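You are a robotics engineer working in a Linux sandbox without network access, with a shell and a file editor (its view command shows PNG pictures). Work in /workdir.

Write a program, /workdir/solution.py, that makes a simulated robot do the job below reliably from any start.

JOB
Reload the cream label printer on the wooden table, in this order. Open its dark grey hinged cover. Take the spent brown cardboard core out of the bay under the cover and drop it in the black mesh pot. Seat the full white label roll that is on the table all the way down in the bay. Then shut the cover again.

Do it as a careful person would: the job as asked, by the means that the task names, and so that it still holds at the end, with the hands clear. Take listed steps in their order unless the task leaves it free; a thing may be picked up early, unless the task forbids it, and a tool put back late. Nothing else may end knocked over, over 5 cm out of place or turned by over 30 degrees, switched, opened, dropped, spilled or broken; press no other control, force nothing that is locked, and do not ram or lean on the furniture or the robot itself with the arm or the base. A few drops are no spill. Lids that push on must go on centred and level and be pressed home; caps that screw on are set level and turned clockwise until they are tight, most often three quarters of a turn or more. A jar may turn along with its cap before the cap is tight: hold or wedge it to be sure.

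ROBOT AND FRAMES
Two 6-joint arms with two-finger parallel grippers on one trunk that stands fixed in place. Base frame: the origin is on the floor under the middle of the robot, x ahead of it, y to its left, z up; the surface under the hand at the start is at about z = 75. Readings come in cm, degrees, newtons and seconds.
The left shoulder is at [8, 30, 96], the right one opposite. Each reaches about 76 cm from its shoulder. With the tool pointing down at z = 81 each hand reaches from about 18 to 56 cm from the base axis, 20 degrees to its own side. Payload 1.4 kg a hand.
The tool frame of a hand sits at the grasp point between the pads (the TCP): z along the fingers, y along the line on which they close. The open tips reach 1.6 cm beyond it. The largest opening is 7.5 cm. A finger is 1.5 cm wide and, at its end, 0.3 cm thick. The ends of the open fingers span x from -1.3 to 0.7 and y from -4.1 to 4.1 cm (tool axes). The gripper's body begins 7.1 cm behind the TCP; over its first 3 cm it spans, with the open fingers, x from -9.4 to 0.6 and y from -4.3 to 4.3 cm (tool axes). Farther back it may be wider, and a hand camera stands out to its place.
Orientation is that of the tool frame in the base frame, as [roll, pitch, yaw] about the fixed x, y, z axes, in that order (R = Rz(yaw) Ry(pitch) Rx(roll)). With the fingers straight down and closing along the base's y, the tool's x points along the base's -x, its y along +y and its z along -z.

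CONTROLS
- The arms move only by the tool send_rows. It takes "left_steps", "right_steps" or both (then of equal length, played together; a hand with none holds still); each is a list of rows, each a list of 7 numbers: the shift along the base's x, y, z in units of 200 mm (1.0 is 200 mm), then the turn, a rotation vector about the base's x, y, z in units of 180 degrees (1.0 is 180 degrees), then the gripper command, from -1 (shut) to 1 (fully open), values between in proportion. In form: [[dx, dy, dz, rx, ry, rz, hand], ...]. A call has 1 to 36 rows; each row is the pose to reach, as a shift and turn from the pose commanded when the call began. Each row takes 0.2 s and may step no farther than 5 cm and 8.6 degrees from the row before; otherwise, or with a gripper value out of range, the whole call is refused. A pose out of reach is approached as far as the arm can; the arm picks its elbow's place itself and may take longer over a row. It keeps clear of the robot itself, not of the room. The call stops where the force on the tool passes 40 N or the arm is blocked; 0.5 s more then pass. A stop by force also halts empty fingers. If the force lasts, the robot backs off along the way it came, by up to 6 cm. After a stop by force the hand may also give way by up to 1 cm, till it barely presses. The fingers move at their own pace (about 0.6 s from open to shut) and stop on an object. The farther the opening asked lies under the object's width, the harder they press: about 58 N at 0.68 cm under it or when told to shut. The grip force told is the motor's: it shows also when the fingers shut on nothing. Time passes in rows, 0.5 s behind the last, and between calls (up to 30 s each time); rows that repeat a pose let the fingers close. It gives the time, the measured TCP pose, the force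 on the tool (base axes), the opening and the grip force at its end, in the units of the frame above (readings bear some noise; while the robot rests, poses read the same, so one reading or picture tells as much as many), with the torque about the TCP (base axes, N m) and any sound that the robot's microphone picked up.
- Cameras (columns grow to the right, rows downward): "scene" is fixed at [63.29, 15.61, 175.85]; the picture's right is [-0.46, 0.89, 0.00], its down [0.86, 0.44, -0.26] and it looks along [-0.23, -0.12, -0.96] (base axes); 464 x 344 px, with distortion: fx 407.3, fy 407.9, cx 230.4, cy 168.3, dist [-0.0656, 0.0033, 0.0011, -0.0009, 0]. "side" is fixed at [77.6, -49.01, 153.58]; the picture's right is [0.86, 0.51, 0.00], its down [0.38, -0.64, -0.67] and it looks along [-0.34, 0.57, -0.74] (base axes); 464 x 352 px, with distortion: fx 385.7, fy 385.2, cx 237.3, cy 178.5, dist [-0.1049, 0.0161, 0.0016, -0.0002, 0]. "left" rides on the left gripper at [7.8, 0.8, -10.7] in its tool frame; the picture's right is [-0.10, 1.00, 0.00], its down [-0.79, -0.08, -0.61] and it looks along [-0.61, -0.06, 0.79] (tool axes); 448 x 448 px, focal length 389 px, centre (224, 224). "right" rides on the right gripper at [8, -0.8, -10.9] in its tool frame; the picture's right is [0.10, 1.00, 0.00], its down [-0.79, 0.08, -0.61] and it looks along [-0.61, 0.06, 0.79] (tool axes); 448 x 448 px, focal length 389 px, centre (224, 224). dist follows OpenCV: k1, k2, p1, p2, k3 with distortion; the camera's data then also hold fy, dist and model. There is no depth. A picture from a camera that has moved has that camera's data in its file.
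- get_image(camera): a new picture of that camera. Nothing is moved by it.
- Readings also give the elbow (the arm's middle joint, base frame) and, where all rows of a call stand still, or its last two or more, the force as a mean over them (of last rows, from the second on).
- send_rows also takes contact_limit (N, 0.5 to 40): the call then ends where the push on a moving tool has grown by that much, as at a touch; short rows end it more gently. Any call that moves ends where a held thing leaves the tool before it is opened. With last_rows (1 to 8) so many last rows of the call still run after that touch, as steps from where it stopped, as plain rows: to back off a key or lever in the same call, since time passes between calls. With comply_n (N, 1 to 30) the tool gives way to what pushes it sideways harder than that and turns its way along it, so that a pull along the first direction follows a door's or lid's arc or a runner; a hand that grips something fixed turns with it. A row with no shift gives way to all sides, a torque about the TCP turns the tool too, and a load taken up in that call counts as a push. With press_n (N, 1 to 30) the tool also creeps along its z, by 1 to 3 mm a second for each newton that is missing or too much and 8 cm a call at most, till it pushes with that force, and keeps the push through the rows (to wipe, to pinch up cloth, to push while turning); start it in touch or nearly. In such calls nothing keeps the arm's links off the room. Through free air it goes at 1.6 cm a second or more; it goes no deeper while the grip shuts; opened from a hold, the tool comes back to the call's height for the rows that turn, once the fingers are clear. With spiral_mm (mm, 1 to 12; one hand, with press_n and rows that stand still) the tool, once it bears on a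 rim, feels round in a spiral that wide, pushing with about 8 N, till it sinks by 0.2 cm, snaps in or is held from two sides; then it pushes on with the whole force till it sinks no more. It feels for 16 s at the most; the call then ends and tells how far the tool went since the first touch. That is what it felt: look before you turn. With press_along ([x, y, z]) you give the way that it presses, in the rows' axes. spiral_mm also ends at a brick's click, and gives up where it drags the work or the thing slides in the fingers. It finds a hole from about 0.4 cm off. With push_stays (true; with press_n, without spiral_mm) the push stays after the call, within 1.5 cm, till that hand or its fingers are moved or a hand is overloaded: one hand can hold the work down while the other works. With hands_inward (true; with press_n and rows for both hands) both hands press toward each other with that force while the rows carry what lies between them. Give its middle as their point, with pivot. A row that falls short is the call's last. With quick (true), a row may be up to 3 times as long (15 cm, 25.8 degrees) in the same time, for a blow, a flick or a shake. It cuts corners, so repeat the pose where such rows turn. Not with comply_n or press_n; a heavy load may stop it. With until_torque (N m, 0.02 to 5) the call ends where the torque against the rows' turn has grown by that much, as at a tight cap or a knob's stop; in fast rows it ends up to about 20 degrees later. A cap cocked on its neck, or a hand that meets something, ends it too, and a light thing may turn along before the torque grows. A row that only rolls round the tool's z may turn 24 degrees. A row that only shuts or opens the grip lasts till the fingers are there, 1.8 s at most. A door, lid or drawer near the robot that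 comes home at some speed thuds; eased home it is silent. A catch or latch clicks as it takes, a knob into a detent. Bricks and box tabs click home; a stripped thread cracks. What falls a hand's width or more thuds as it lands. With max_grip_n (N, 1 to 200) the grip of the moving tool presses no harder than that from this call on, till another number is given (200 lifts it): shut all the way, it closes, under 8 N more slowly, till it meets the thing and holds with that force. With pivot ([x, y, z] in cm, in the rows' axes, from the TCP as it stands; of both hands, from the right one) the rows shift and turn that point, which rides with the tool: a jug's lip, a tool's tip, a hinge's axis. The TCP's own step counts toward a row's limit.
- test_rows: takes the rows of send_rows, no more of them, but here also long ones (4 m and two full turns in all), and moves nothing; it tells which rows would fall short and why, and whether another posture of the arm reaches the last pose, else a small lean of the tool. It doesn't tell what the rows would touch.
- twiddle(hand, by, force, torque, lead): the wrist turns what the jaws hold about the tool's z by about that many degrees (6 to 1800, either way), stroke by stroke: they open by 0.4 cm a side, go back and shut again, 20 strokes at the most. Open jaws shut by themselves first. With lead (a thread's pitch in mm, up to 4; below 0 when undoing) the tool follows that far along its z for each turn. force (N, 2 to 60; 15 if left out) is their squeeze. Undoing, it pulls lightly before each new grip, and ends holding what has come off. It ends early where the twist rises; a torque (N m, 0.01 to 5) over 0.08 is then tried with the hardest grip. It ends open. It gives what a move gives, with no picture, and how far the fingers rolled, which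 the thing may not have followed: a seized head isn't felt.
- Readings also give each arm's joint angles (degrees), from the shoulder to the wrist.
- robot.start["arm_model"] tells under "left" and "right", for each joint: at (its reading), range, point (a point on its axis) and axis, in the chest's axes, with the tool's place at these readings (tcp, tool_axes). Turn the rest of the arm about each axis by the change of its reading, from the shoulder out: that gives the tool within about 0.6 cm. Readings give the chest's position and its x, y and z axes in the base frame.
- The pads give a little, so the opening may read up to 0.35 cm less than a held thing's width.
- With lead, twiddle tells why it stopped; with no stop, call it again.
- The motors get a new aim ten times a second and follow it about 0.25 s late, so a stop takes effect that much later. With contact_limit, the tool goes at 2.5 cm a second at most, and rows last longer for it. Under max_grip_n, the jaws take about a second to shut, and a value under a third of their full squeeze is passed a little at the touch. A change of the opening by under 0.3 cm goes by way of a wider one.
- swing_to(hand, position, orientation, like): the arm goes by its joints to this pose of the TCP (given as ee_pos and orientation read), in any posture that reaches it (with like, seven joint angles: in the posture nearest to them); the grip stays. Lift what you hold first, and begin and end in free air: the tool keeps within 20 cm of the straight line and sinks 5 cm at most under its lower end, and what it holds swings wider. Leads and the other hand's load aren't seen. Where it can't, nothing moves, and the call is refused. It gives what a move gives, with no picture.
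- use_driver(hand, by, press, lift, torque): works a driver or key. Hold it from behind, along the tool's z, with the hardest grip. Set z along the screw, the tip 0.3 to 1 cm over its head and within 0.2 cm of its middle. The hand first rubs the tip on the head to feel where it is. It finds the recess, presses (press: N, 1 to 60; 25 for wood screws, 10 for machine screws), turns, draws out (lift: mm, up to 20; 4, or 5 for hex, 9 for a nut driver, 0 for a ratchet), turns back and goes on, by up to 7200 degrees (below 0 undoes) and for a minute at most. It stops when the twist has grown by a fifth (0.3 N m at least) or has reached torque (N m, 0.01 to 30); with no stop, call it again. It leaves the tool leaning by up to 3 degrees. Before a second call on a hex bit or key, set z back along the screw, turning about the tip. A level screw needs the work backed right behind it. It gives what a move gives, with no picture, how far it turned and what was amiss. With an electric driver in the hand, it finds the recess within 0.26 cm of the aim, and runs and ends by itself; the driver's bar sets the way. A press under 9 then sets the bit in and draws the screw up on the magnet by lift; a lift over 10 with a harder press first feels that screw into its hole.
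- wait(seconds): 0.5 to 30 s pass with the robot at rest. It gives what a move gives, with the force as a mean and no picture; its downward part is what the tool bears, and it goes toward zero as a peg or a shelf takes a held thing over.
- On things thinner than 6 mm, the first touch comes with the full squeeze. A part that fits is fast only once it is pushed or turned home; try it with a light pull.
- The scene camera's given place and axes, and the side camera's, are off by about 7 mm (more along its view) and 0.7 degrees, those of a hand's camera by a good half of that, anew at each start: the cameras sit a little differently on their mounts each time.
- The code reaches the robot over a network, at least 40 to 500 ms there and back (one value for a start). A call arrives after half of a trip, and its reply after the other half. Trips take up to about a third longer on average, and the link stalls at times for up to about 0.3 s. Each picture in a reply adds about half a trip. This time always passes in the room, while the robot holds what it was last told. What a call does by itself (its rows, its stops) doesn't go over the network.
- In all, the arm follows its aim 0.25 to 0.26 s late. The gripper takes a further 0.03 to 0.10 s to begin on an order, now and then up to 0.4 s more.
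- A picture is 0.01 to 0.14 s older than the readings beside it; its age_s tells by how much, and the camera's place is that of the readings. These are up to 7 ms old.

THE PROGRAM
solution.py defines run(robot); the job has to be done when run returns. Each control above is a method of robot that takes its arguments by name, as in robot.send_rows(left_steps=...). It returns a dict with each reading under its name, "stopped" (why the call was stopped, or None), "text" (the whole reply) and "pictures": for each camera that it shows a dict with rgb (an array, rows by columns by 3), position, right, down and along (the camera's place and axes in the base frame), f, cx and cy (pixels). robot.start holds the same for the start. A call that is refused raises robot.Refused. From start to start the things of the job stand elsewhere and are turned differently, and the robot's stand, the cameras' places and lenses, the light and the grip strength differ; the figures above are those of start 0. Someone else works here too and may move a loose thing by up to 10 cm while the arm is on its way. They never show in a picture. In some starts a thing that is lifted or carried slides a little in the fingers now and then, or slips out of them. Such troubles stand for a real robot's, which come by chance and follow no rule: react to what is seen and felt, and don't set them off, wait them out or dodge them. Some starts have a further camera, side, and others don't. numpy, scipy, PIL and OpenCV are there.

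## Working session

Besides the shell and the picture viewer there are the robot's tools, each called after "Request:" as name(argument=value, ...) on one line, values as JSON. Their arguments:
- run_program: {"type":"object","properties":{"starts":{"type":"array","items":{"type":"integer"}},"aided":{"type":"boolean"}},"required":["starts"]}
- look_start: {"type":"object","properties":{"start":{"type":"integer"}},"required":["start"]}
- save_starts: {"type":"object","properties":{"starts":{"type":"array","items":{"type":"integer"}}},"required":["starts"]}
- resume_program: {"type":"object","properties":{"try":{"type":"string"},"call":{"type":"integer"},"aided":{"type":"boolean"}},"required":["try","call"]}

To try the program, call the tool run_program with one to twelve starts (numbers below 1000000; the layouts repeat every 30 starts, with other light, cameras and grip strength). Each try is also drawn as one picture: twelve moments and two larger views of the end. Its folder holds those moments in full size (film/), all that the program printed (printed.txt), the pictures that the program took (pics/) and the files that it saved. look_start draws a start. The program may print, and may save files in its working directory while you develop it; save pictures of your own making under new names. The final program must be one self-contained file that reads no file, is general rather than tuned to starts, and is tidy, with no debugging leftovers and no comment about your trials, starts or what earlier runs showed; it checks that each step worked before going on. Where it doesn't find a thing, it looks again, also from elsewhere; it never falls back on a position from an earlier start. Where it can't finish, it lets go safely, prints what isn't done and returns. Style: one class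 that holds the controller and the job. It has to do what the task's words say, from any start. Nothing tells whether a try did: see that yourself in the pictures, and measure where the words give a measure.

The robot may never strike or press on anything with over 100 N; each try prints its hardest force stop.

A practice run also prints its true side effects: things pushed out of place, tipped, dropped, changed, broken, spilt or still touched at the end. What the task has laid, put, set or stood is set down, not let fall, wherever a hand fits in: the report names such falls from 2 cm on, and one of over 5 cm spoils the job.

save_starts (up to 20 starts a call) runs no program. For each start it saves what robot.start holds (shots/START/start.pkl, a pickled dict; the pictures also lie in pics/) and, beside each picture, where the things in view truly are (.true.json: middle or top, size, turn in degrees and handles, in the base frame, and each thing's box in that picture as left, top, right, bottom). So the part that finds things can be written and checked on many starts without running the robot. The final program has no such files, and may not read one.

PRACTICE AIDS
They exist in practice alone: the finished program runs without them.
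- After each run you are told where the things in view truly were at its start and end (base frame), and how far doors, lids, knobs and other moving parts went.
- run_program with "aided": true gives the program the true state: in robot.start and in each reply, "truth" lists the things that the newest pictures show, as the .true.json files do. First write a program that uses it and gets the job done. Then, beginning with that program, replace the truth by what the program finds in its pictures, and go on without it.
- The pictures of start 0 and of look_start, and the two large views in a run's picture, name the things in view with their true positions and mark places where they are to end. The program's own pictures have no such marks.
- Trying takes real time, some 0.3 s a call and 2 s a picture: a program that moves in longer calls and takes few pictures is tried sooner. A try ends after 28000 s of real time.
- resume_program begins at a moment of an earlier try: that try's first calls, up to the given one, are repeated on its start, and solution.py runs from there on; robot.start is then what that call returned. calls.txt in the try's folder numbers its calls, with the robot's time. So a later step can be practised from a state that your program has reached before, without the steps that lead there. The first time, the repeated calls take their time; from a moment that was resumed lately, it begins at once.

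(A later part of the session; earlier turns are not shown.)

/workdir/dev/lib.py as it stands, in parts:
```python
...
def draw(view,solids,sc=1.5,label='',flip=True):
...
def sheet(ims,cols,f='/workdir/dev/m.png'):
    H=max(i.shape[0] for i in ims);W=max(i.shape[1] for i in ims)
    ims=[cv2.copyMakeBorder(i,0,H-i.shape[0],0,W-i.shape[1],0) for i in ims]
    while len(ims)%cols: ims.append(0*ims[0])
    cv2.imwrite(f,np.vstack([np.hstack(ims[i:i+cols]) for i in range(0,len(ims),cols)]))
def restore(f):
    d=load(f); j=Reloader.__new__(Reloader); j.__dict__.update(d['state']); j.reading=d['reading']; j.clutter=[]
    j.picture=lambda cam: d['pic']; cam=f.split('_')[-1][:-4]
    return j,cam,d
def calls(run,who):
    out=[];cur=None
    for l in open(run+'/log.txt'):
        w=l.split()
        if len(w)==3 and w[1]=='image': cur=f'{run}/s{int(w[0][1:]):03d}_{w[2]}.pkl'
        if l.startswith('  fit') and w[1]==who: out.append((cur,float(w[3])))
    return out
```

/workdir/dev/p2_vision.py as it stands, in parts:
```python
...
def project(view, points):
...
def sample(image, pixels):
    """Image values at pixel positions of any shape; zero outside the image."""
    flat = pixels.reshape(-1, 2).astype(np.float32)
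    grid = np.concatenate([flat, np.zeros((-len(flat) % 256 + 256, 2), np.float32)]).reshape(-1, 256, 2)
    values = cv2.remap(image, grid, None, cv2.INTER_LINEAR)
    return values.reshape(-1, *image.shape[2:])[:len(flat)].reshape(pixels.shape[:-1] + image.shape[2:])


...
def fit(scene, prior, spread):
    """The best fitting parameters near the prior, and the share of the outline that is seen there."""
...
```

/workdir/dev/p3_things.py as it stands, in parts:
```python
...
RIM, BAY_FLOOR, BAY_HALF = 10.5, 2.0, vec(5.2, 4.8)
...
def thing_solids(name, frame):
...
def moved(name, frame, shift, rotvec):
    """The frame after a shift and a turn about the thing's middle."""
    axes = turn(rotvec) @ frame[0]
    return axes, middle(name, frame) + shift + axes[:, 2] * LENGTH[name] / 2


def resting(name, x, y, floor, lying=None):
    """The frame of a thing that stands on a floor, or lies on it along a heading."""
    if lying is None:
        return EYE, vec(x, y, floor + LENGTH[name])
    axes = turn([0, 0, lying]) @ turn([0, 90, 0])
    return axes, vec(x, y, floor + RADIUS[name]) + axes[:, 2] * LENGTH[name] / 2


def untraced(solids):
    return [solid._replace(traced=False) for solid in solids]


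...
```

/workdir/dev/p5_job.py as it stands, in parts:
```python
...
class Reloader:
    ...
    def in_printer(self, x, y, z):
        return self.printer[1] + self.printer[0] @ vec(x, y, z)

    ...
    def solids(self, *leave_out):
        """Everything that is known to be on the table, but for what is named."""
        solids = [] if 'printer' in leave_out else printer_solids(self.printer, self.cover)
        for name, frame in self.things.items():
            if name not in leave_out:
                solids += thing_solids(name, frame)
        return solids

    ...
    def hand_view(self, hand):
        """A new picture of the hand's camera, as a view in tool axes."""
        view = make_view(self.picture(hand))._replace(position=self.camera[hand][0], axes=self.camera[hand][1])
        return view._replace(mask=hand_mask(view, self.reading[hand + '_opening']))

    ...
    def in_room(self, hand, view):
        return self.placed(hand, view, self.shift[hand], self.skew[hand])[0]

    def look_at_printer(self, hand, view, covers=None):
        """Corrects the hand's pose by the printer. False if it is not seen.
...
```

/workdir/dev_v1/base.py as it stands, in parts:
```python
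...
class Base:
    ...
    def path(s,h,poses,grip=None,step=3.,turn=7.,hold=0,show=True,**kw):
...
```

```bash
cd /workdir/runs; cut -c1-230 012_start9/log.txt | head -150
```

```text
      TRUTH label printer lid -0.0
      TRUTH pen pot ((45.2, -31.3, 79.9), 0)
      TRUTH label roll ((46.9, 17.5, 79.0), 0)
      TRUTH label printer ((40.2, 3.0, 80.2), 0)
c1 t3.6 l park/travel n12 [23.72, 46.91, 100.7] [179.7, 19.8, -136.9] F [1.1, -0.3, 1.5] o 7.49 0.0 q4 110.7 lag [0. 0. 0.]
c2 t6.8 r park/travel n12 [23.79, -46.91, 100.36] [-179.9, 19.4, 137.0] F [2.2, -1.4, 1.1] o 7.49 0.0 q4 111.1 lag [0. 0. 0.]
c3 image scene
  fit001 find_printer seen 0.99 n 207 cov 0.99 x [48.62  4.77 75.42 -0.01] dx [-0.18 -0.03  0.42 -0.01]
c4 image side
  fit002 find_printer seen 0.96 n 273 cov 0.97 x [48.73  3.77 74.98  0.04] dx [-0.07 -0.03 -0.02  0.04]
c5 t10.6 l park/travel n4 [23.75, 46.86, 100.69] [179.9, 19.8, -137.0] F [0.7, 0.9, 0.8] o 7.49 0.0 q4 110.8 lag [0. 0. 0.]
c6 t15.2 l sight_printer/travel n19 [36.03, 4.85, 98.23] [-179.5, 24.7, -179.6] F [-1.0, 3.5, -2.4] o 7.49 0.1 q4 86.1 lag [0. 0. 0.]
c7 image left
  fit003 look_at_printer seen 0.98 n 296 cov 0.98 x [ 0.12  1.44  0.25 -0.17 -2.17  1.31 -0.01] dx [ 0.12  1.44  0.25 -0.17 -2.17  1.31 -0.01]
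c8 t17.5 l lift_cover/set_opening n2 [36.04, 4.83, 98.24] [-179.5, 24.8, -179.6] F [0.0, 2.3, -0.5] o 6.6 0.2 q4 86.1 lag [0. 0. 0.]
c9 t19.3 l sight_printer/travel n5 [42.43, 3.37, 90.53] [179.4, 18.0, 178.7] F [-3.1, 1.8, -0.6] o 6.6 0.1 q4 73.5 lag [0. 0. 0.]
c10 image left
  fit004 look_at_printer seen 0.96 n 178 cov 0.98 x [ 0.13  1.44  0.22 -0.39 -2.06  0.68  0.13] dx [ 0.01  0.   -0.02 -0.22  0.11 -0.62  0.14]
c11 t21.6 l lift_cover/settle n3 [42.66, 3.2, 89.2] [-179.9, 18.6, 179.2] F [0.4, -0.7, 1.7] o 6.6 0.0 q4 76.3 lag [0. 0. 0.]
c12 t22.8 l lift_cover/settle n2 [42.56, 3.25, 88.95] [180.0, 18.5, 179.2] F [0.2, 0.2, 1.8] o 6.6 0.1 q4 76.8 lag [-0.08  0.1  -0.28]
c13 image left
  fit005 look_at_printer seen 0.94 n 180 cov 0.97 x [ 0.1   1.45  0.27 -0.3  -1.99  0.73  0.01] dx [-0.03  0.01  0.04  0.09  0.07  0.05 -0.12]
c14 t24.9 l lift_cover/settle n3 [42.56, 3.26, 88.35] [180.0, 18.6, 179.2] F [0.4, -0.3, 1.2] o 6.6 0.1 q4 77.9 lag [-0.08  0.1  -0.28]
c15 t26.2 l lift_cover/settle n2 [42.59, 3.32, 88.1] [180.0, 18.5, 179.3] F [-0.3, -0.2, 0.6] o 6.6 0.1 q4 78.4 lag [-0.06  0.14 -0.49]
c16 t29.4 l lift_cover/grip n3 [42.54, 3.35, 87.89] [180.0, 18.5, 179.2] F [-1.6, -0.2, 1.1] o 4.39 15.4 q4 78.7 lag [-0.06  0.14 -0.49]
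c17 t30.8 l lift_cover/grip n3 [42.54, 3.35, 87.89] [180.0, 18.5, 179.2] F [-0.8, 0.1, 0.7] o 4.39 15.5 q4 78.7 lag [-0.06  0.14 -0.49]
      TRUTH label printer lid 40.9
c18 t36.4 l open_cover/lift_cover n24 [46.24, 3.35, 95.73] [179.3, 17.0, 178.8] F [-6.0, 3.8, -6.0] o 4.39 15.2 q4 40.7 lag [0.  0.  0.8]
c19 t38.7 l lift_cover/set_opening n2 [46.21, 3.32, 95.69] [179.3, 16.9, 178.7] F [0.5, 0.9, 0.5] o 6.58 0.1 q4 40.9 lag [0.  0.  0.8]
c20 t40.2 l lift_cover/travel n3 [45.76, 3.36, 96.82] [179.2, 17.8, 178.5] F [2.9, -2.0, -0.6] o 6.58 0.1 q4 41.1 lag [0. 0. 0.]
c21 t42.0 l sight_printer/travel n5 [37.18, 3.3, 98.55] [179.5, 22.1, 178.7] F [3.5, -3.9, 1.5] o 6.58 0.0 q4 75.6 lag [0. 0. 0.]
      TRUTH spent label core ((48.2, 3.0, 81.0), 0)
c22 image left
  fit006 look_at_printer seen 0.81 n 348 cov 0.60 x [ 0.21  1.5   0.31 -0.46 -1.56  1.12 40.78] dx [ 0.11  0.05  0.04 -0.16  0.43  0.39  0.78]
c23 t44.5 l push_cover_open/set_opening n2 [37.21, 3.3, 98.55] [179.6, 22.5, 179.0] F [3.4, -2.3, 1.9] o 0.39 0.0 q4 75.9 lag [0. 0. 0.]
c24 t46.7 l push_cover_open/travel n7 [40.53, 2.91, 93.66] [-179.3, 51.7, 179.6] F [-1.3, -0.4, 2.5] o 0.39 0.0 q4 111.9 lag [0. 0. 0.]
c25 t47.9 l push_cover_open/settle n2 [40.52, 2.92, 93.65] [-179.3, 51.7, 179.6] F [-1.0, -2.0, 2.8] o 0.39 0.1 q4 112.0 lag [0. 0. 0.]
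c26 t49.2 l push_cover_open/settle n2 [40.39, 3.33, 93.0] [-180.0, 51.5, 179.1] F [-0.3, -0.8, 2.0] o 0.39 0.1 q4 113.3 lag [-0.06  0.25 -0.46]
      TRUTH label printer lid 96.7
c27 t55.0 l open_cover/push_cover_open n25 [54.42, 3.56, 96.69] [178.6, 55.6, 177.7] F [-4.5, 3.2, -0.7] o 0.39 0.1 q4 84.3 lag [-0.06  0.25 -0.46]
      TRUTH label printer lid 100.2
c28 t56.5 l push_cover_open/settle n3 [55.1, 3.49, 96.83] [179.0, 56.0, 178.2] F [-4.4, 2.9, 0.1] o 0.39 0.0 q4 82.7 lag [-0.06  0.25 -0.46]
      TRUTH label printer lid 101.7
c29 t57.9 l push_cover_open/settle n3 [55.47, 3.25, 97.26] [179.7, 56.6, 178.8] F [-4.4, 1.8, -0.8] o 0.39 0.0 q4 81.4 lag [ 0.25  0.1  -0.21]
c30 t59.3 l push_cover_open/travel n3 [51.11, 3.25, 96.33] [179.1, 54.6, 177.8] F [3.9, -2.1, -0.1] o 0.39 0.0 q4 91.5 lag [0. 0. 0.]
c31 t61.4 l push_cover_open/set_opening n2 [51.13, 3.27, 96.29] [179.1, 54.5, 177.8] F [0.9, 0.1, 0.5] o 7.46 0.1 q4 91.5 lag [0. 0. 0.]
c32 t63.6 l sight_printer/travel n7 [40.14, 9.29, 95.37] [179.9, 28.2, 154.3] F [2.2, -1.0, 0.5] o 7.46 0.0 q4 99.0 lag [0. 0. 0.]
c33 image left
  fit007 look_at_printer seen 0.92 n 380 cov 0.98 x [  0.06   1.66   0.48  -0.39  -1.27   0.75 101.79] dx [-0.15  0.15  0.17  0.07  0.28 -0.37 -1.21]
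c34 t68.3 l park/travel n15 [23.5, 45.14, 99.96] [178.3, 19.3, -138.0] F [-1.5, -1.2, -2.2] o 7.46 0.1 q4 114.3 lag [0. 0. 0.]
c35 image scene
  fit008 search_table seen 1.00 n 64 cov 1.00 x [ 45.8  -29.49   0.    -0.07] dx [-0.2   0.11  0.   -0.07]
  fit009 search_table seen 1.00 n 64 cov 1.00 x [ 45.58 -29.37   0.    -0.34] dx [ 1.58 -1.37  0.   -0.34]
  fit010 search_table seen 0.49 n 56 cov 0.49 x [72.69 -6.29  0.    0.02] dx [-0.11  0.11  0.    0.02]
c36 t74.8 r sight_printer/travel n22 [43.44, 0.45, 93.4] [-180.0, 26.7, -140.8] F [-4.9, -4.6, -2.4] o 7.49 0.0 q4 74.5 lag [0. 0. 0.]
c37 image right
  fit011 look_at_printer seen 0.87 n 338 cov 0.99 x [  0.66   0.81  -0.48  -2.88   1.77   1.32 103.19] dx [ 0.66  0.81 -0.48 -2.88  1.77  1.32  1.41]
  fit012 look_in_bay seen 0.89 n 83 cov 0.89 x [-0.15 -0.16  0.05 -0.85  1.66  0.  ] dx [-0.15 -0.16  0.05 -0.85  1.66  0.  ]
c38 t77.8 r take/set_opening n2 [43.46, 0.44, 93.42] [-179.8, 26.7, -140.2] F [-0.4, -1.0, 0.1] o 5.41 0.0 q4 74.5 lag [0. 0. 0.]
c39 t79.2 r take/travel n3 [43.76, 0.58, 91.85] [179.0, 34.4, -142.6] F [3.5, 3.7, 0.8] o 5.41 0.0 q4 89.0 lag [0. 0. 0.]
c40 image right
  fit013 look_at_printer seen 0.94 n 250 cov 0.99 x [  0.48   1.02  -0.76  -3.05   1.64   1.65 103.17] dx [-0.17  0.21 -0.28 -0.17 -0.14  0.33 -0.02]
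  fit014 look seen 0.92 n 67 cov 0.92 x [-0.04 -0.02  0.03  0.03 -0.16  0.  ] dx [-0.04 -0.02  0.03  0.03 -0.16  0.  ]
c41 t82.5 r take/settle n7 [45.25, 1.49, 89.35] [178.7, 34.9, -143.3] F [-3.9, -3.3, -0.3] o 5.41 0.0 q4 87.7 lag [0. 0. 0.]
c42 t83.8 r take/settle n2 [45.54, 1.67, 89.32] [178.6, 35.1, -143.3] F [-5.5, -2.7, -1.1] o 5.41 0.1 q4 86.9 lag [ 0.25  0.12 -0.09]
c43 image right
  fit015 look_at_printer seen 0.94 n 180 cov 1.00 x [  0.45   1.05  -0.69  -3.2    1.69   1.44 103.08] dx [-0.03  0.03  0.07 -0.16  0.06 -0.21 -0.09]
  fit016 look seen 0.93 n 64 cov 0.93 x [-0.05 -0.01  0.04 -0.15 -0.26  0.  ] dx [-0.05 -0.01  0.04 -0.15 -0.26  0.  ]
c44 t86.8 r take/settle n6 [46.61, 2.56, 86.96] [178.6, 34.8, -143.3] F [-7.1, -6.2, -0.3] o 5.41 0.0 q4 84.6 lag [ 0.25  0.12 -0.09]
c45 image right
  fit017 look_at_printer seen 0.96 n 119 cov 0.94 x [  0.45   0.98  -0.65  -3.24   1.59   1.49 102.95] dx [ 0.01 -0.07  0.05 -0.04 -0.1   0.04 -0.13]
  fit018 look seen 0.96 n 59 cov 0.96 x [-0.01 -0.01  0.02 -0.09 -0.18  0.  ] dx [-0.01 -0.01  0.02 -0.09 -0.18  0.  ]
c46 t89.6 r take/settle n5 [47.58, 3.35, 85.14] [178.3, 35.0, -143.4] F [-4.5, -4.1, 0.5] o 5.41 0.0 q4 82.4 lag [ 0.25  0.12 -0.09]
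c47 image right
  fit019 look_at_printer seen 0.75 n 78 cov 0.97 x [  0.47   1.07  -0.74  -3.05   1.51   1.55 102.92] dx [ 0.01  0.09 -0.1   0.2  -0.08  0.06 -0.03]
  fit020 look seen 0.96 n 52 cov 0.96 x [ 0.05  0.07 -0.06  0.16 -0.12 -0.  ] dx [ 0.05  0.07 -0.06  0.16 -0.12 -0.  ]
      TRUTH spent label core ((48.3, 3.1, 81.0), 0)
c48 t93.0 r take/grip n3 [47.76, 3.56, 85.31] [178.1, 35.5, -143.4] F [-4.2, -2.7, -0.3] o 2.81 28.5 q4 81.9 lag [ 0.25  0.12 -0.09]
c49 t94.5 r take/grip n3 [47.77, 3.56, 85.31] [178.1, 35.5, -143.4] F [-4.7, -2.0, 0.8] o 2.81 28.4 q4 81.9 lag [ 0.25  0.12 -0.09]
      TRUTH spent label core ((48.2, 3.0, 92.0), 1)
c50 t98.7 r lift/travel n17 [47.76, 3.55, 96.34] [178.1, 34.7, -143.2] F [-0.9, -1.0, -2.2] o 2.81 28.0 q4 61.3 lag [0.  0.  0.8]
      TRUTH spent label core ((48.2, 3.1, 92.0), 1)
c51 image right
  fit021 look_at_load seen 0.96 n 68 cov 0.96 x [ 0.11 -0.04  0.18  0.28 -0.7  -0.18] dx [ 0.11 -0.04  0.18  0.28 -0.7  -0.18]
      TRUTH spent label core ((38.3, -30.3, 93.1), 2)
c52 t105.5 r drop_core/travel n27 [38.13, -30.44, 97.19] [176.4, 33.9, 177.5] F [3.8, 0.5, 2.3] o 2.81 28.7 q4 119.6 lag [0.  0.  0.8]
c53 image right
  fit022 look_at_load seen 0.91 n 68 cov 0.91 x [ 0.03 -0.   -0.1  -0.02 -0.44  0.01] dx [ 0.03 -0.   -0.1  -0.02 -0.44  0.01]
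  fit023 look_on_table seen 0.99 n 45 cov 0.99 x [ 0.61 -1.29  0.    0.33  0.31  0.34] dx [ 0.61 -1.29  0.    0.33  0.31  0.34]
      TRUTH spent label core ((45.3, -31.4, 91.1), 2)
c54 t109.2 r drop_core/settle n10 [45.12, -31.7, 95.16] [176.4, 33.2, 177.0] F [-5.1, 0.5, -1.9] o 2.81 27.9 q4 107.9 lag [0.  0.  0.8]
      TRUTH spent label core ((45.6, -31.5, 90.6), 2)
c55 t110.5 r drop_core/settle n2 [45.46, -31.73, 94.61] [176.6, 33.0, 177.1] F [-3.9, 0.8, -1.7] o 2.81 28.7 q4 107.9 lag [ 0.35 -0.09  0.32]
c56 image right
  fit024 look_at_load seen 0.97 n 68 cov 0.97 x [ 0.01 -0.   -0.01  0.1  -0.   -0.07] dx [ 0.01 -0.   -0.01  0.1  -0.   -0.07]
  fit025 look_on_table seen 1.00 n 30 cov 1.00 x [-0.41  0.14  0.   -0.22  0.35 -0.37] dx [-0.41  0.14  0.   -0.22  0.35 -0.37]
      TRUTH spent label core ((45.8, -31.6, 87.2), 2)
c57 t113.2 r drop_core/settle n6 [45.63, -31.7, 91.22] [176.8, 34.1, 177.3] F [0.1, 0.3, 1.6] o 2.81 28.6 q4 114.5 lag [ 0.35 -0.09  0.32]
      TRUTH spent label core ((45.2, -31.6, 86.3), 2)
c58 t114.4 r drop_core/settle n2 [45.08, -31.69, 90.3] [176.8, 33.5, 177.2] F [0.8, -0.5, 1.1] o 2.81 28.6 q4 116.6 lag [ 0.   -0.09 -0.26]
c59 image right
  fit026 look_on_table seen 0.83 n 61 cov 0.83 x [-0.1   0.28  0.    0.1   0.9   0.64] dx [-0.1   0.28  0.    0.1   0.9   0.64]
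      TRUTH spent label core ((45.4, -31.6, 80.9), 1)
c60 t117.3 r drop_core/settle n7 [45.18, -31.52, 84.84] [177.9, 34.5, 177.9] F [-0.5, -0.3, 1.6] o 2.81 28.0 q4 124.3 lag [ 0.   -0.09 -0.26]
c61 image right
  fit027 look_on_table seen 0.82 n 84 cov 0.82 x [ 0.09  0.17 -0.    0.1   0.29  0.1 ] dx [ 0.09  0.17 -0.    0.1   0.29  0.1 ]
      TRUTH spent label core ((45.4, -31.6, 79.4), 0)
c62 t119.4 r let_go/set_opening n2 [45.17, -31.52, 84.82] [178.1, 34.5, 178.0] F [-0.9, -1.4, 1.3] o 4.21 0.1 q4 124.3 lag [ 0.   -0.09 -0.26]
c63 t122.2 r drop_core/let_go n10 [43.84, -31.6, 89.76] [178.0, 33.6, 177.8] F [-1.1, 0.1, -2.3] o 4.21 0.0 q4 120.4 lag [ 0.   -0.09 -0.26]
c64 t123.9 r look_in_pot/travel n4 [45.08, -31.34, 91.08] [178.5, 14.7, 177.7] F [-4.6, -0.2, -0.9] o 4.21 0.1 q4 91.3 lag [0. 0. 0.]
c65 image right
  fit028 look_on_table seen 0.95 n 103 cov 0.95 x [-0.32 -0.02 -0.    0.31  0.59  1.42] dx [-0.32 -0.02 -0.    0.31  0.59  1.42]
  fit029 look_in_pot seen 0.67 n 107 cov 0.67 x [ 0.57 -0.15 -0.11  1.38 -4.44 -0.  ] dx [ 0.57 -0.15 -0.11  1.38 -4.44 -0.  ]
  fit030 look_in_pot seen 0.52 n 107 cov 0.52 x [ 0.66  0.96 -0.   -3.46 -5.3   0.  ] dx [ 0.66  0.96 -0.   -3.46 -5.3   0.  ]
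  fit031 look_in_pot seen 0.55 n 96 cov 0.55 x [ -0.21  -0.14   0.22  -9.3  -14.67   0.  ] dx [ -0.21  -0.14   0.22  -9.3  -14.67   0.  ]
  fit032 look_in_pot seen 0.66 n 96 cov 0.66 x [ -0.24  -0.33   0.26   9.82 -14.57  -0.  ] dx [ -0.24  -0.33   0.26   9.82 -14.57  -0.  ]
  fit033 look_in_pot seen 0.55 n 107 cov 0.55 x [ 0.86 -1.15 -0.09  7.96 -8.09 -0.  ] dx [ 0.86 -1.15 -0.09  7.96 -8.09 -0.  ]
  fit034 look_in_pot seen 0.71 n 107 cov 0.71 x [  2.73  -0.51  -0.31   6.84 -12.14   0.  ] dx [  2.73  -0.51  -0.31   6.84 -12.14   0.  ]
  fit035 look_in_pot seen 0.60 n 107 cov 0.60 x [  2.6    0.25  -0.27  -4.1  -10.68  -0.  ] dx [  2.6    0.25  -0.27  -4.1  -10.68  -0.  ]
c66 t129.4 r park/travel n14 [23.39, -47.91, 100.88] [177.2, 22.0, 134.1] F [1.6, -1.7, 2.8] o 4.21 0.1 q4 111.4 lag [0. 0. 0.]
c67 t131.0 l park/travel n4 [23.63, 45.21, 100.1] [178.7, 19.5, -137.9] F [0.8, -0.6, -0.2] o 7.46 0.1 q4 113.8 lag [0. 0. 0.]
c68 image scene
  fit036 search_table seen 0.83 n 68 cov 0.80 x [47.38 19.44  0.    0.02] dx [-0.22 -0.16  0.    0.02]
  fit037 search_table seen 0.47 n 13 cov 0.47 x [ 69.64 -45.97   0.    -0.  ] dx [ 0.04  0.03  0.   -0.  ]
c69 t133.7 l take/set_opening n2 [23.62, 45.22, 100.1] [178.6, 19.5, -137.9] F [-0.4, -0.8, 0.7] o 7.46 0.1 q4 113.8 lag [0. 0. 0.]
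c70 t138.2 l take/travel n18 [42.51, 19.14, 89.32] [179.8, 39.3, 165.3] F [-0.3, 0.5, 1.9] o 7.46 0.1 q4 127.1 lag [0. 0. 0.]
c71 image left
  fit038 look_on_table seen 0.91 n 128 cov 0.96 x [-0.62 -0.22 -0.   -0.26 -0.02 -0.34] dx [-0.62 -0.22 -0.   -0.26 -0.02 -0.34]
c72 t141.1 l take/settle n7 [42.82, 18.58, 85.54] [180.0, 38.8, 165.1] F [0.0, 0.8, 2.3] o 7.46 0.1 q4 130.0 lag [0. 0. 0.]
c73 t142.3 l take/settle n2 [42.8, 18.51, 85.29] [-179.9, 38.8, 165.1] F [-0.2, 0.5, 1.6] o 7.46 0.2 q4 130.3 lag [-0.02 -0.02 -0.27]
c74 image left
  fit039 look_on_table seen 0.94 n 150 cov 0.98 x [ 0.02 -0.01  0.    0.15 -0.01  0.01] dx [ 0.02 -0.01  0.    0.15 -0.01  0.01]
c75 t145.1 l take/settle n6 [42.87, 18.48, 82.17] [-179.9, 38.8, 165.1] F [0.7, 0.1, 2.0] o 7.46 0.0 q4 133.0 lag [-0.02 -0.02 -0.27]
c76 t146.3 l take/settle n2 [42.87, 18.55, 82.07] [-179.9, 38.8, 165.2] F [1.0, -0.2, 2.2] o 7.46 0.1 q4 133.0 lag [-0.06  0.03 -0.39]
c77 image left
  fit040 look_on_table seen 0.87 n 163 cov 0.85 x [0.11 0.05 0.   0.14 0.2  0.32] dx [0.11 0.05 0.   0.14 0.2  0.32]
c78 t148.6 l take/settle n4 [44.43, 18.12, 81.77] [-179.9, 39.0, 165.3] F [-3.4, 1.1, 0.6] o 7.46 0.1 q4 129.5 lag [-0.06  0.03 -0.39]
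c79 t149.8 l take/settle n2 [44.46, 18.13, 81.8] [-179.9, 39.0, 165.3] F [-3.6, 0.2, 1.2] o 7.46 0.0 q4 129.4 lag [ 0.04  0.07 -0.32]
c80 image left
  fit041 look_on_table seen 0.86 n 140 cov 0.84 x [ 0.09  0.06  0.   -0.01 -0.16  0.02] dx [ 0.09  0.06  0.   -0.01 -0.16  0.02]
c81 t152.0 l take/settle n4 [46.42, 17.82, 81.83] [-180.0, 39.0, 165.4] F [-3.8, 0.2, 0.8] o 7.46 0.0 q4 124.3 lag [ 0.04  0.07 -0.32]
c82 image left
  fit042 look_on_table seen 0.89 n 106 cov 0.88 x [-0.02  0.06  0.   -0.02 -0.02 -0.28] dx [-0.02  0.06  0.   -0.02 -0.02 -0.28]
c83 t154.4 l take/grip n3 [46.43, 17.82, 81.84] [179.9, 39.0, 165.0] F [-0.8, 0.2, 1.0] o 7.2 50.3 q4 124.2 lag [ 0.04  0.07 -0.32]
c84 t155.8 l take/grip n3 [46.43, 17.82, 81.83] [179.9, 39.0, 165.0] F [-1.2, -0.2, 1.9] o 7.2 50.1 q4 124.2 lag [ 0.04  0.07 -0.32]
      TRUTH label roll ((45.7, 17.9, 91.0), 4)
c85 t160.0 l lift/travel n17 [45.46, 18.09, 94.01] [179.7, 35.3, 164.8] F [-1.2, 0.7, -5.5] o 7.2 50.1 q4 107.6 lag [0.  0.  0.8]
c86 image left
  fit043 look_at_load seen 0.98 n 89 cov 0.98 x [-0.01  0.02 -0.01  0.06 -0.02 -0.05] dx [-0.01  0.02 -0.01  0.06 -0.02 -0.05]
      TRUTH label roll ((44.0, 16.2, 91.7), 3)
```

```bash
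cd /workdir/runs; cut -c1-200 012_start9/log.txt | sed -n 150,215p; cd /workdir/dev; python3 - <<'E'
exec(open('lib.py').read())
for run in ['012_start9','012_start12','012_start17']:
    print(run,[ (os.path.basename(a),b) for a,b in calls('/workdir/runs/'+run,'look_in_bay')][:6])
E
```

```text
      TRUTH label roll ((44.0, 16.2, 91.7), 3)
c87 t163.3 l seat_roll/travel n9 [43.93, 16.72, 94.76] [-177.8, 37.0, 129.2] F [-2.5, -0.6, -3.9] o 7.2 50.0 q4 104.3 lag [0.  0.  0.8]
c88 image left
  fit044 look_at_load seen 0.91 n 87 cov 0.89 x [-0.04  0.01  0.03 -0.08 -0.2   0.06] dx [-0.04  0.01  0.03 -0.08 -0.2   0.06]
      TRUTH label roll ((43.8, 7.7, 91.5), 4)
c89 t166.3 l seat_roll/travel n7 [43.71, 8.09, 94.57] [-177.3, 36.4, 129.0] F [-4.3, 2.4, -2.9] o 7.2 50.6 q4 98.2 lag [0.  0.  0.8]
c90 image left
  fit045 look_at_printer seen 0.99 n 152 cov 1.00 x [  0.18   2.05   0.27  -0.46  -1.06   1.1  102.02] dx [ 0.12  0.4  -0.2  -0.06  0.48  0.35 -0.89]
  fit046 look_at_load seen 0.89 n 77 cov 0.86 x [ 0.04 -0.01 -0.04 -0.01  0.13  0.01] dx [ 0.04 -0.01 -0.04 -0.01  0.13  0.01]
      TRUTH label roll ((47.5, 3.2, 90.8), 3)
c91 t169.9 l seat_roll/settle n9 [47.43, 3.73, 93.93] [-177.9, 37.3, 128.2] F [-4.0, 3.5, -4.3] o 7.2 50.1 q4 84.9 lag [0.  0.  0.8]
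      TRUTH label roll ((48.1, 2.8, 90.9), 3)
c92 t171.1 l seat_roll/settle n2 [48.03, 3.3, 94.04] [-177.9, 37.4, 128.2] F [-4.2, 3.1, -4.1] o 7.2 50.3 q4 82.3 lag [ 0.6  -0.5   0.94]
      TRUTH label roll ((48.3, 2.6, 90.9), 3)
c93 t172.4 l seat_roll/settle n2 [48.19, 3.11, 94.06] [-177.9, 37.3, 128.2] F [-4.9, 3.8, -3.1] o 7.2 50.1 q4 81.4 lag [ 0.78 -0.7   1.  ]
c94 image left
  fit047 look_at_printer seen 1.00 n 72 cov 1.00 x [  0.12   2.     0.26  -0.54  -0.82   1.   102.01] dx [-0.06 -0.05 -0.01 -0.07  0.24 -0.1  -0.01]
  fit048 look_at_load seen 0.92 n 88 cov 0.91 x [ 0.   -0.   -0.01  0.02 -0.   -0.02] dx [ 0.   -0.   -0.01  0.02 -0.   -0.02]
      TRUTH label roll ((48.3, 2.5, 87.9), 3)
c95 t175.4 l seat_roll/settle n6 [48.22, 2.99, 91.04] [-178.5, 37.4, 127.9] F [-0.3, 1.3, -0.2] o 7.2 50.2 q4 86.7 lag [ 0.78 -0.7   1.  ]
      TRUTH label roll ((48.4, 2.5, 87.6), 3)
c96 t176.7 l seat_roll/settle n2 [48.34, 2.99, 90.67] [-178.5, 37.4, 128.0] F [0.5, 0.4, -1.2] o 7.2 50.0 q4 86.8 lag [ 0.87 -0.66  0.65]
c97 image left
  fit049 look_at_printer seen 1.00 n 75 cov 1.00 x [  0.06   1.98   0.29  -0.32  -0.62   0.87 102.01] dx [-0.06 -0.02  0.03  0.22  0.21 -0.13 -0.01]
  fit050 look_at_load seen 0.86 n 74 cov 0.82 x [-0.01  0.    0.01 -0.03 -0.    0.02] dx [-0.01  0.    0.01 -0.03 -0.    0.02]
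      TRUTH label roll ((48.4, 2.5, 82.9), 2)
c98 t180.1 l seat_roll/settle n7 [48.31, 3.05, 86.01] [-178.6, 37.7, 128.0] F [-0.3, -0.2, 0.2] o 7.2 49.8 q4 93.4 lag [ 0.87 -0.66  0.65]
c99 image left
  fit051 look_at_printer seen 0.89 n 45 cov 0.83 x [ -0.     1.98   0.33  -0.08  -0.72   0.84 101.99] dx [-0.06  0.    0.04  0.24 -0.11 -0.03 -0.01]
  fit052 look_at_load seen 0.71 n 68 cov 0.59 x [-0.13 -0.01  0.14 -0.02 -0.41  0.02] dx [-0.13 -0.01  0.14 -0.02 -0.41  0.02]
  fit053 look_at_load seen 0.71 n 70 cov 0.61 x [ 0.13 -0.03  0.05  0.02 11.01 -0.01] dx [ 0.13 -0.03  0.05  0.02 11.01 -0.01]
  fit054 look_at_load seen 0.68 n 65 cov 0.59 x [ -0.28   0.03   0.29  -0.06 -11.74   0.06] dx [ -0.28   0.03   0.29  -0.06 -11.74   0.06]
  fit055 look_at_load seen 0.22 n 79 cov 0.03 x [-0.   -0.02  0.31 -0.17  5.64  0.04] dx [-0.   -0.02  0.31 -0.17  5.64  0.04]
  fit056 look_at_load seen 0.31 n 39 cov 0.31 x [ 0.43  0.05  0.22 -0.03 -5.77  0.09] dx [ 0.43  0.05  0.22 -0.03 -5.77  0.09]
      TRUTH label roll ((48.1, 2.7, 81.2), 3)
c100 t183.6 l seat_roll/settle n6 [48.08, 3.22, 84.29] [-178.5, 37.2, 128.2] F [-1.2, 0.6, -1.7] o 7.2 49.4 q4 95.3 lag [ 0.87 -0.66  0.65]
c101 t184.9 l seat_roll/settle n2 [48.11, 3.28, 84.26] [-178.5, 37.2, 128.2] F [-0.7, 0.1, -0.2] o 7.2 49.4 q4 95.3 lag [ 0.94 -0.48  0.57]
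      TRUTH label roll ((48.1, 2.7, 81.0), 0)
c102 t186.1 l let_go/set_opening n2 [48.34, 3.16, 84.39] [-178.8, 37.8, 128.0] F [1.8, -0.8, -0.5] o 7.49 0.0 q4 95.3 lag [ 0.94 -0.48  0.57]
      TRUTH label printer lid 101.8
      TRUTH label roll ((48.1, 2.8, 81.0), 0)
c103 t189.1 l seat_roll/let_go n11 [48.23, 3.65, 89.85] [-178.3, 36.8, 128.4] F [0.9, -0.5, -2.1] o 7.49 0.0 q4 88.5 lag [ 0.94 -0.48  0.57]
c104 t190.7 l sight_printer/travel n4 [43.33, 7.18, 92.05] [-179.2, 24.6, 139.3] F [4.2, -0.5, -0.9] o 7.49 0.1 q4 88.8 lag [0. 0. 0.]
c105 image left
  fit057 look_at_printer seen 0.82 n 322 cov 1.00 x [  0.18   1.82   0.28  -0.23  -1.34   1.12 102.09] dx [ 0.18 -0.16 -0.06 -0.15 -0.61  0.28  0.1 ]
  fit058 look_in_bay seen 0.46 n 104 cov 0.49 x [-0.45 -0.63  0.2  -4.94  1.43 -0.  ] dx [-0.45 -0.63  0.2  -4.94  1.43 -0.  ]
c106 t193.8 l sight_printer/travel n6 [42.1, 4.15, 95.02] [-179.2, 25.2, 169.1] F [-6.1, 6.1, -3.1] o 7.49 0.1 q4 80.7 lag [0. 0. 0.]
c107 image left
  fit059 look_at_printer seen 0.79 n 380 cov 1.00 x [  0.16   1.64   0.38  -0.42  -1.49   1.14 102.51] dx [-0.02 -0.18  0.1  -0.18 -0.16  0.02  0.42]
  fit060 look_in_bay seen 0.47 n 119 cov 0.42 x [-0.34 -0.12  0.21  0.87 -0.34  0.  ] dx [-0.34 -0.12  0.21  0.87 -0.34  0.  ]
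TROUBLE the roll is not seated
c108 t197.1 l back_off/travel n7 [39.93, 4.76, 98.7] [-179.5, 24.2, 169.0] F [1.3, 0.1, -1.8] o 7.49 0.0 q4 77.4 lag [0. 0. 0.]
c109 t198.3 l back_off/set_opening n2 [39.93, 4.76, 98.7] [-179.5, 24.2, 169.0] F [0.8, -0.2, -1.9] o 7.49 0.0 q4 77.4 lag [0. 0. 0.]
c110 t202.3 l park/travel n16 [23.17, 44.85, 99.96] [178.3, 19.0, -138.4] F [-2.1, -1.3, -2.4] o 7.49 0.0 q4 114.7 lag [0. 0. 0.]
c111 image scene
  fit061 find_printer seen 0.94 n 272 cov 1.00 x [48.68  4.85 74.67  0.01] dx [ 0.38  0.55 -0.33  0.01]
c112 image side
  fit062 find_printer seen 0.88 n 332 cov 0.81 x [48.39  4.57 74.83 -0.03] dx [-0.41 -0.23 -0.17 -0.03]
c113 t208.8 l sight_printer/travel n19 [43.03, 7.91, 92.9] [-179.7, 24.7, 139.6] F [-4.5, 3.3, -1.3] o 7.49 0.1 q4 89.6 lag [0. 0. 0.]
c114 image left
  fit063 look_at_printer seen 0.82 n 330 cov 1.00 x [  0.28   1.96   0.33  -0.28  -1.48   1.33 102.11] dx [ 0.12  0.32 -0.05  0.13  0.02  0.19 -0.4 ]
  fit064 look_in_bay seen 0.46 n 106 cov 0.47 x [-0.45 -0.69  0.2  -5.5   1.47 -0.  ] dx [-0.45 -0.69  0.2  -5.5   1.47 -0.  ]
c115 t211.9 l sight_printer/travel n6 [41.96, 4.12, 94.93] [-179.8, 24.7, 168.5] F [-2.9, 3.4, -2.3] o 7.49 0.1 q4 80.1 lag [0. 0. 0.]
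c116 image left
  fit065 look_at_printer seen 0.78 n 362 cov 1.00 x [  0.21   1.71   0.38  -0.44  -1.51   1.23 102.93] dx [-0.06 -0.25  0.05 -0.16 -0.03 -0.1   0.82]
  fit066 look_in_bay seen 0.45 n 118 cov 0.40 x [-0.31 -0.12  0.18  0.83 -0.32  0.  ] dx [-0.31 -0.12  0.18  0.83 -0.32  0.  ]
012_start9 [('s037_right.pkl', 0.89), ('s105_left.pkl', 0.46), ('s107_left.pkl', 0.47), ('s114_left.pkl', 0.46), ('s116_left.pkl', 0.45), ('s133_left.pkl', 0.47)]
012_start12 [('s039_right.pkl', 0.87), ('s110_left.pkl', 0.4), ('s112_left.pkl', 0.47), ('s119_left.pkl', 0.4), ('s121_left.pkl', 0.46), ('s134_left.pkl', 0.43)]
012_start17 [('s041_right.pkl', 0.88), ('s118_left.pkl', 0.47), ('s120_left.pkl', 0.49), ('s127_left.pkl', 0.46), ('s129_left.pkl', 0.48), ('s169_left.pkl', 0.46)]
```

```bash
cd /workdir/dev; cat > t9.py <<'E'
exec(open('lib.py').read())
ims=[]
for run,fs in [('012_start9',['s105_left','s107_left']),('012_start12',['s110_left']),('012_start17',['s118_left'])]:
  for f in fs:
    j,cam,d=restore(f'/workdir/runs/{run}/{f}.pkl')
    view=j.hand_view(cam); j.look_at_printer(cam,view,[j.cover]); v=j.in_room(cam,view)
    j.things.pop('roll',None)
    up=resting('roll',*j.in_printer(0,0,BAY_FLOOR)); oth=untraced(j.solids())
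    fr=lambda x: moved('roll',up,x[:3],x[3:])
    x,seen=fit(lambda x:(v,thing_solids('roll',fr(x))+oth),np.zeros(6),[1.1,1.1,.35,2,2,.1])
    c=project(v,fr(x)[1]).astype(int)
    im=draw(v,thing_solids('roll',fr(x))+oth,2,flip=False); raw=cv2.resize(d['pic']['rgb'][...,::-1],None,fx=2,fy=2)
    sl=np.s_[max(0,2*c[1]-220):2*c[1]+220,max(0,2*c[0]-220):2*c[0]+220]
    ims+=[raw[sl][::-1,::-1],im[sl][::-1,::-1]]
    print(run,f,seen,x,[t['centre'] for t in d['truth'] if t['name']=='label roll'])
    for r in (0.5,1.0,1.35,1.8,2.5,3.2,3.9,4.4):
        a=np.radians(np.arange(0,360,45)); P=fr(x)[1]+r*np.stack([np.cos(a),np.sin(a),0*a],1)
        print('  ',r,[tuple(int(q) for q in p) for p in sample(v.rgb,project(v,P))])
sheet(ims,4)
E
python3 t9.py
```

```text
012_start9 s105_left 0.42604570361710414 [-0.46 -0.23  0.33 -2.62  0.46  0.  ] [[48.1, 2.8, 81.0]]
   0.5 [(45, 40, 37), (34, 29, 26), (24, 20, 18), (19, 15, 13), (30, 26, 24), (55, 51, 49), (63, 58, 55), (59, 54, 51)]
   1.0 [(53, 47, 41), (42, 36, 30), (30, 26, 23), (10, 6, 4), (29, 25, 23), (64, 58, 55), (81, 73, 68), (79, 71, 65)]
   1.35 [(88, 83, 70), (79, 70, 60), (70, 61, 52), (86, 79, 68), (93, 88, 74), (108, 111, 100), (110, 114, 102), (110, 113, 106)]
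   1.8 [(118, 130, 111), (116, 128, 110), (115, 127, 109), (119, 131, 113), (123, 134, 115), (122, 134, 114), (120, 131, 113), (119, 131, 112)]
   2.5 [(117, 129, 111), (116, 127, 109), (111, 120, 103), (119, 131, 112), (123, 135, 115), (124, 136, 116), (120, 131, 113), (119, 131, 112)]
   3.2 [(116, 128, 110), (113, 125, 107), (103, 114, 98), (121, 133, 114), (123, 135, 115), (126, 139, 118), (121, 132, 114), (120, 132, 115)]
   3.9 [(55, 64, 73), (27, 33, 38), (57, 67, 75), (88, 101, 108), (71, 82, 95), (41, 48, 55), (67, 80, 96), (89, 106, 126)]
   4.4 [(62, 71, 81), (32, 38, 44), (24, 29, 34), (59, 71, 86), (11, 14, 16), (52, 61, 70), (113, 133, 159), (96, 115, 136)]
012_start9 s107_left 0.4704959216951127 [-0.39 -0.12  0.24  0.73 -0.09  0.  ] [[48.1, 2.8, 81.0]]
   0.5 [(38, 32, 28), (38, 32, 26), (37, 31, 26), (29, 25, 22), (27, 23, 20), (27, 23, 20), (37, 32, 29), (39, 34, 31)]
   1.0 [(44, 38, 31), (44, 37, 31), (36, 31, 26), (33, 27, 22), (17, 13, 9), (35, 31, 28), (69, 64, 60), (66, 59, 55)]
   1.35 [(89, 82, 71), (88, 80, 69), (93, 87, 73), (102, 99, 85), (104, 101, 86), (98, 92, 78), (93, 85, 76), (92, 85, 73)]
   1.8 [(123, 135, 116), (120, 132, 112), (127, 139, 119), (128, 141, 120), (128, 141, 120), (126, 139, 118), (126, 138, 118), (127, 138, 118)]
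   2.5 [(118, 130, 111), (120, 132, 113), (129, 138, 119), (128, 141, 120), (128, 140, 120), (128, 140, 120), (127, 139, 119), (127, 139, 119)]
   3.2 [(115, 127, 108), (119, 130, 112), (127, 139, 119), (130, 142, 122), (125, 137, 116), (131, 143, 123), (126, 139, 119), (128, 140, 120)]
   3.9 [(58, 67, 75), (42, 49, 56), (11, 14, 16), (74, 88, 107), (64, 75, 87), (33, 40, 47), (34, 40, 46), (57, 66, 73)]
   4.4 [(67, 77, 87), (52, 60, 69), (12, 15, 18), (48, 57, 68), (47, 54, 63), (38, 45, 52), (87, 104, 123), (54, 63, 72)]
012_start12 s110_left 0.40592268292328204 [ 0.   -0.35  0.12  0.28 -0.26 -0.  ] [[53.4, -2.6, 81.0]]
   0.5 [(26, 23, 19), (25, 22, 19), (22, 18, 16), (16, 14, 10), (11, 9, 7), (16, 14, 10), (22, 18, 15), (26, 23, 19)]
   1.0 [(33, 29, 23), (28, 25, 20), (24, 21, 16), (16, 13, 9), (7, 4, 2), (17, 14, 11), (24, 20, 16), (30, 26, 23)]
   1.35 [(53, 49, 38), (56, 52, 39), (57, 56, 43), (65, 64, 51), (63, 60, 48), (61, 54, 43), (52, 47, 37), (49, 44, 36)]
   1.8 [(76, 83, 67), (76, 83, 67), (74, 82, 66), (77, 86, 69), (79, 87, 70), (82, 90, 72), (81, 89, 72), (78, 85, 69)]
   2.5 [(74, 82, 66), (73, 81, 65), (70, 77, 62), (76, 84, 68), (81, 89, 73), (83, 91, 73), (78, 86, 69), (78, 86, 69)]
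   3.2 [(73, 81, 65), (70, 77, 62), (65, 71, 58), (77, 84, 68), (83, 91, 73), (82, 90, 73), (77, 85, 68), (78, 85, 68)]
   3.9 [(35, 42, 45), (16, 20, 22), (30, 36, 39), (46, 54, 60), (50, 59, 67), (31, 37, 40), (30, 36, 38), (34, 40, 39)]
   4.4 [(47, 54, 59), (27, 33, 37), (6, 8, 10), (36, 44, 51), (48, 56, 62), (35, 41, 45), (46, 55, 61), (29, 36, 40)]
012_start17 s118_left 0.43931913232668474 [-0.38 -0.32  0.41 -2.96  0.97  0.  ] [[53.4, 7.7, 81.0]]
   0.5 [(46, 39, 32), (37, 32, 27), (30, 25, 20), (23, 19, 13), (32, 26, 20), (54, 46, 39), (61, 53, 44), (59, 51, 43)]
   1.0 [(52, 46, 37), (39, 33, 29), (31, 27, 23), (12, 9, 6), (31, 26, 19), (69, 60, 50), (73, 64, 52), (76, 66, 53)]
   1.35 [(84, 78, 63), (69, 61, 50), (58, 50, 41), (77, 69, 56), (89, 85, 66), (109, 114, 93), (106, 111, 89), (93, 93, 75)]
   1.8 [(112, 122, 97), (110, 120, 96), (109, 118, 95), (113, 124, 100), (112, 122, 98), (111, 121, 97), (111, 122, 98), (112, 121, 98)]
   2.5 [(112, 120, 98), (108, 118, 95), (99, 108, 87), (113, 123, 99), (114, 123, 99), (110, 121, 98), (110, 120, 96), (111, 120, 97)]
   3.2 [(106, 117, 94), (105, 114, 92), (95, 103, 84), (111, 122, 98), (110, 120, 97), (110, 120, 96), (110, 120, 98), (112, 121, 99)]
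   3.9 [(56, 66, 72), (26, 31, 35), (53, 60, 62), (87, 95, 91), (57, 68, 80), (32, 40, 42), (73, 83, 87), (81, 92, 96)]
   4.4 [(66, 76, 84), (40, 49, 53), (16, 21, 24), (63, 74, 83), (31, 38, 43), (45, 53, 56), (119, 134, 141), (86, 98, 103)]
```

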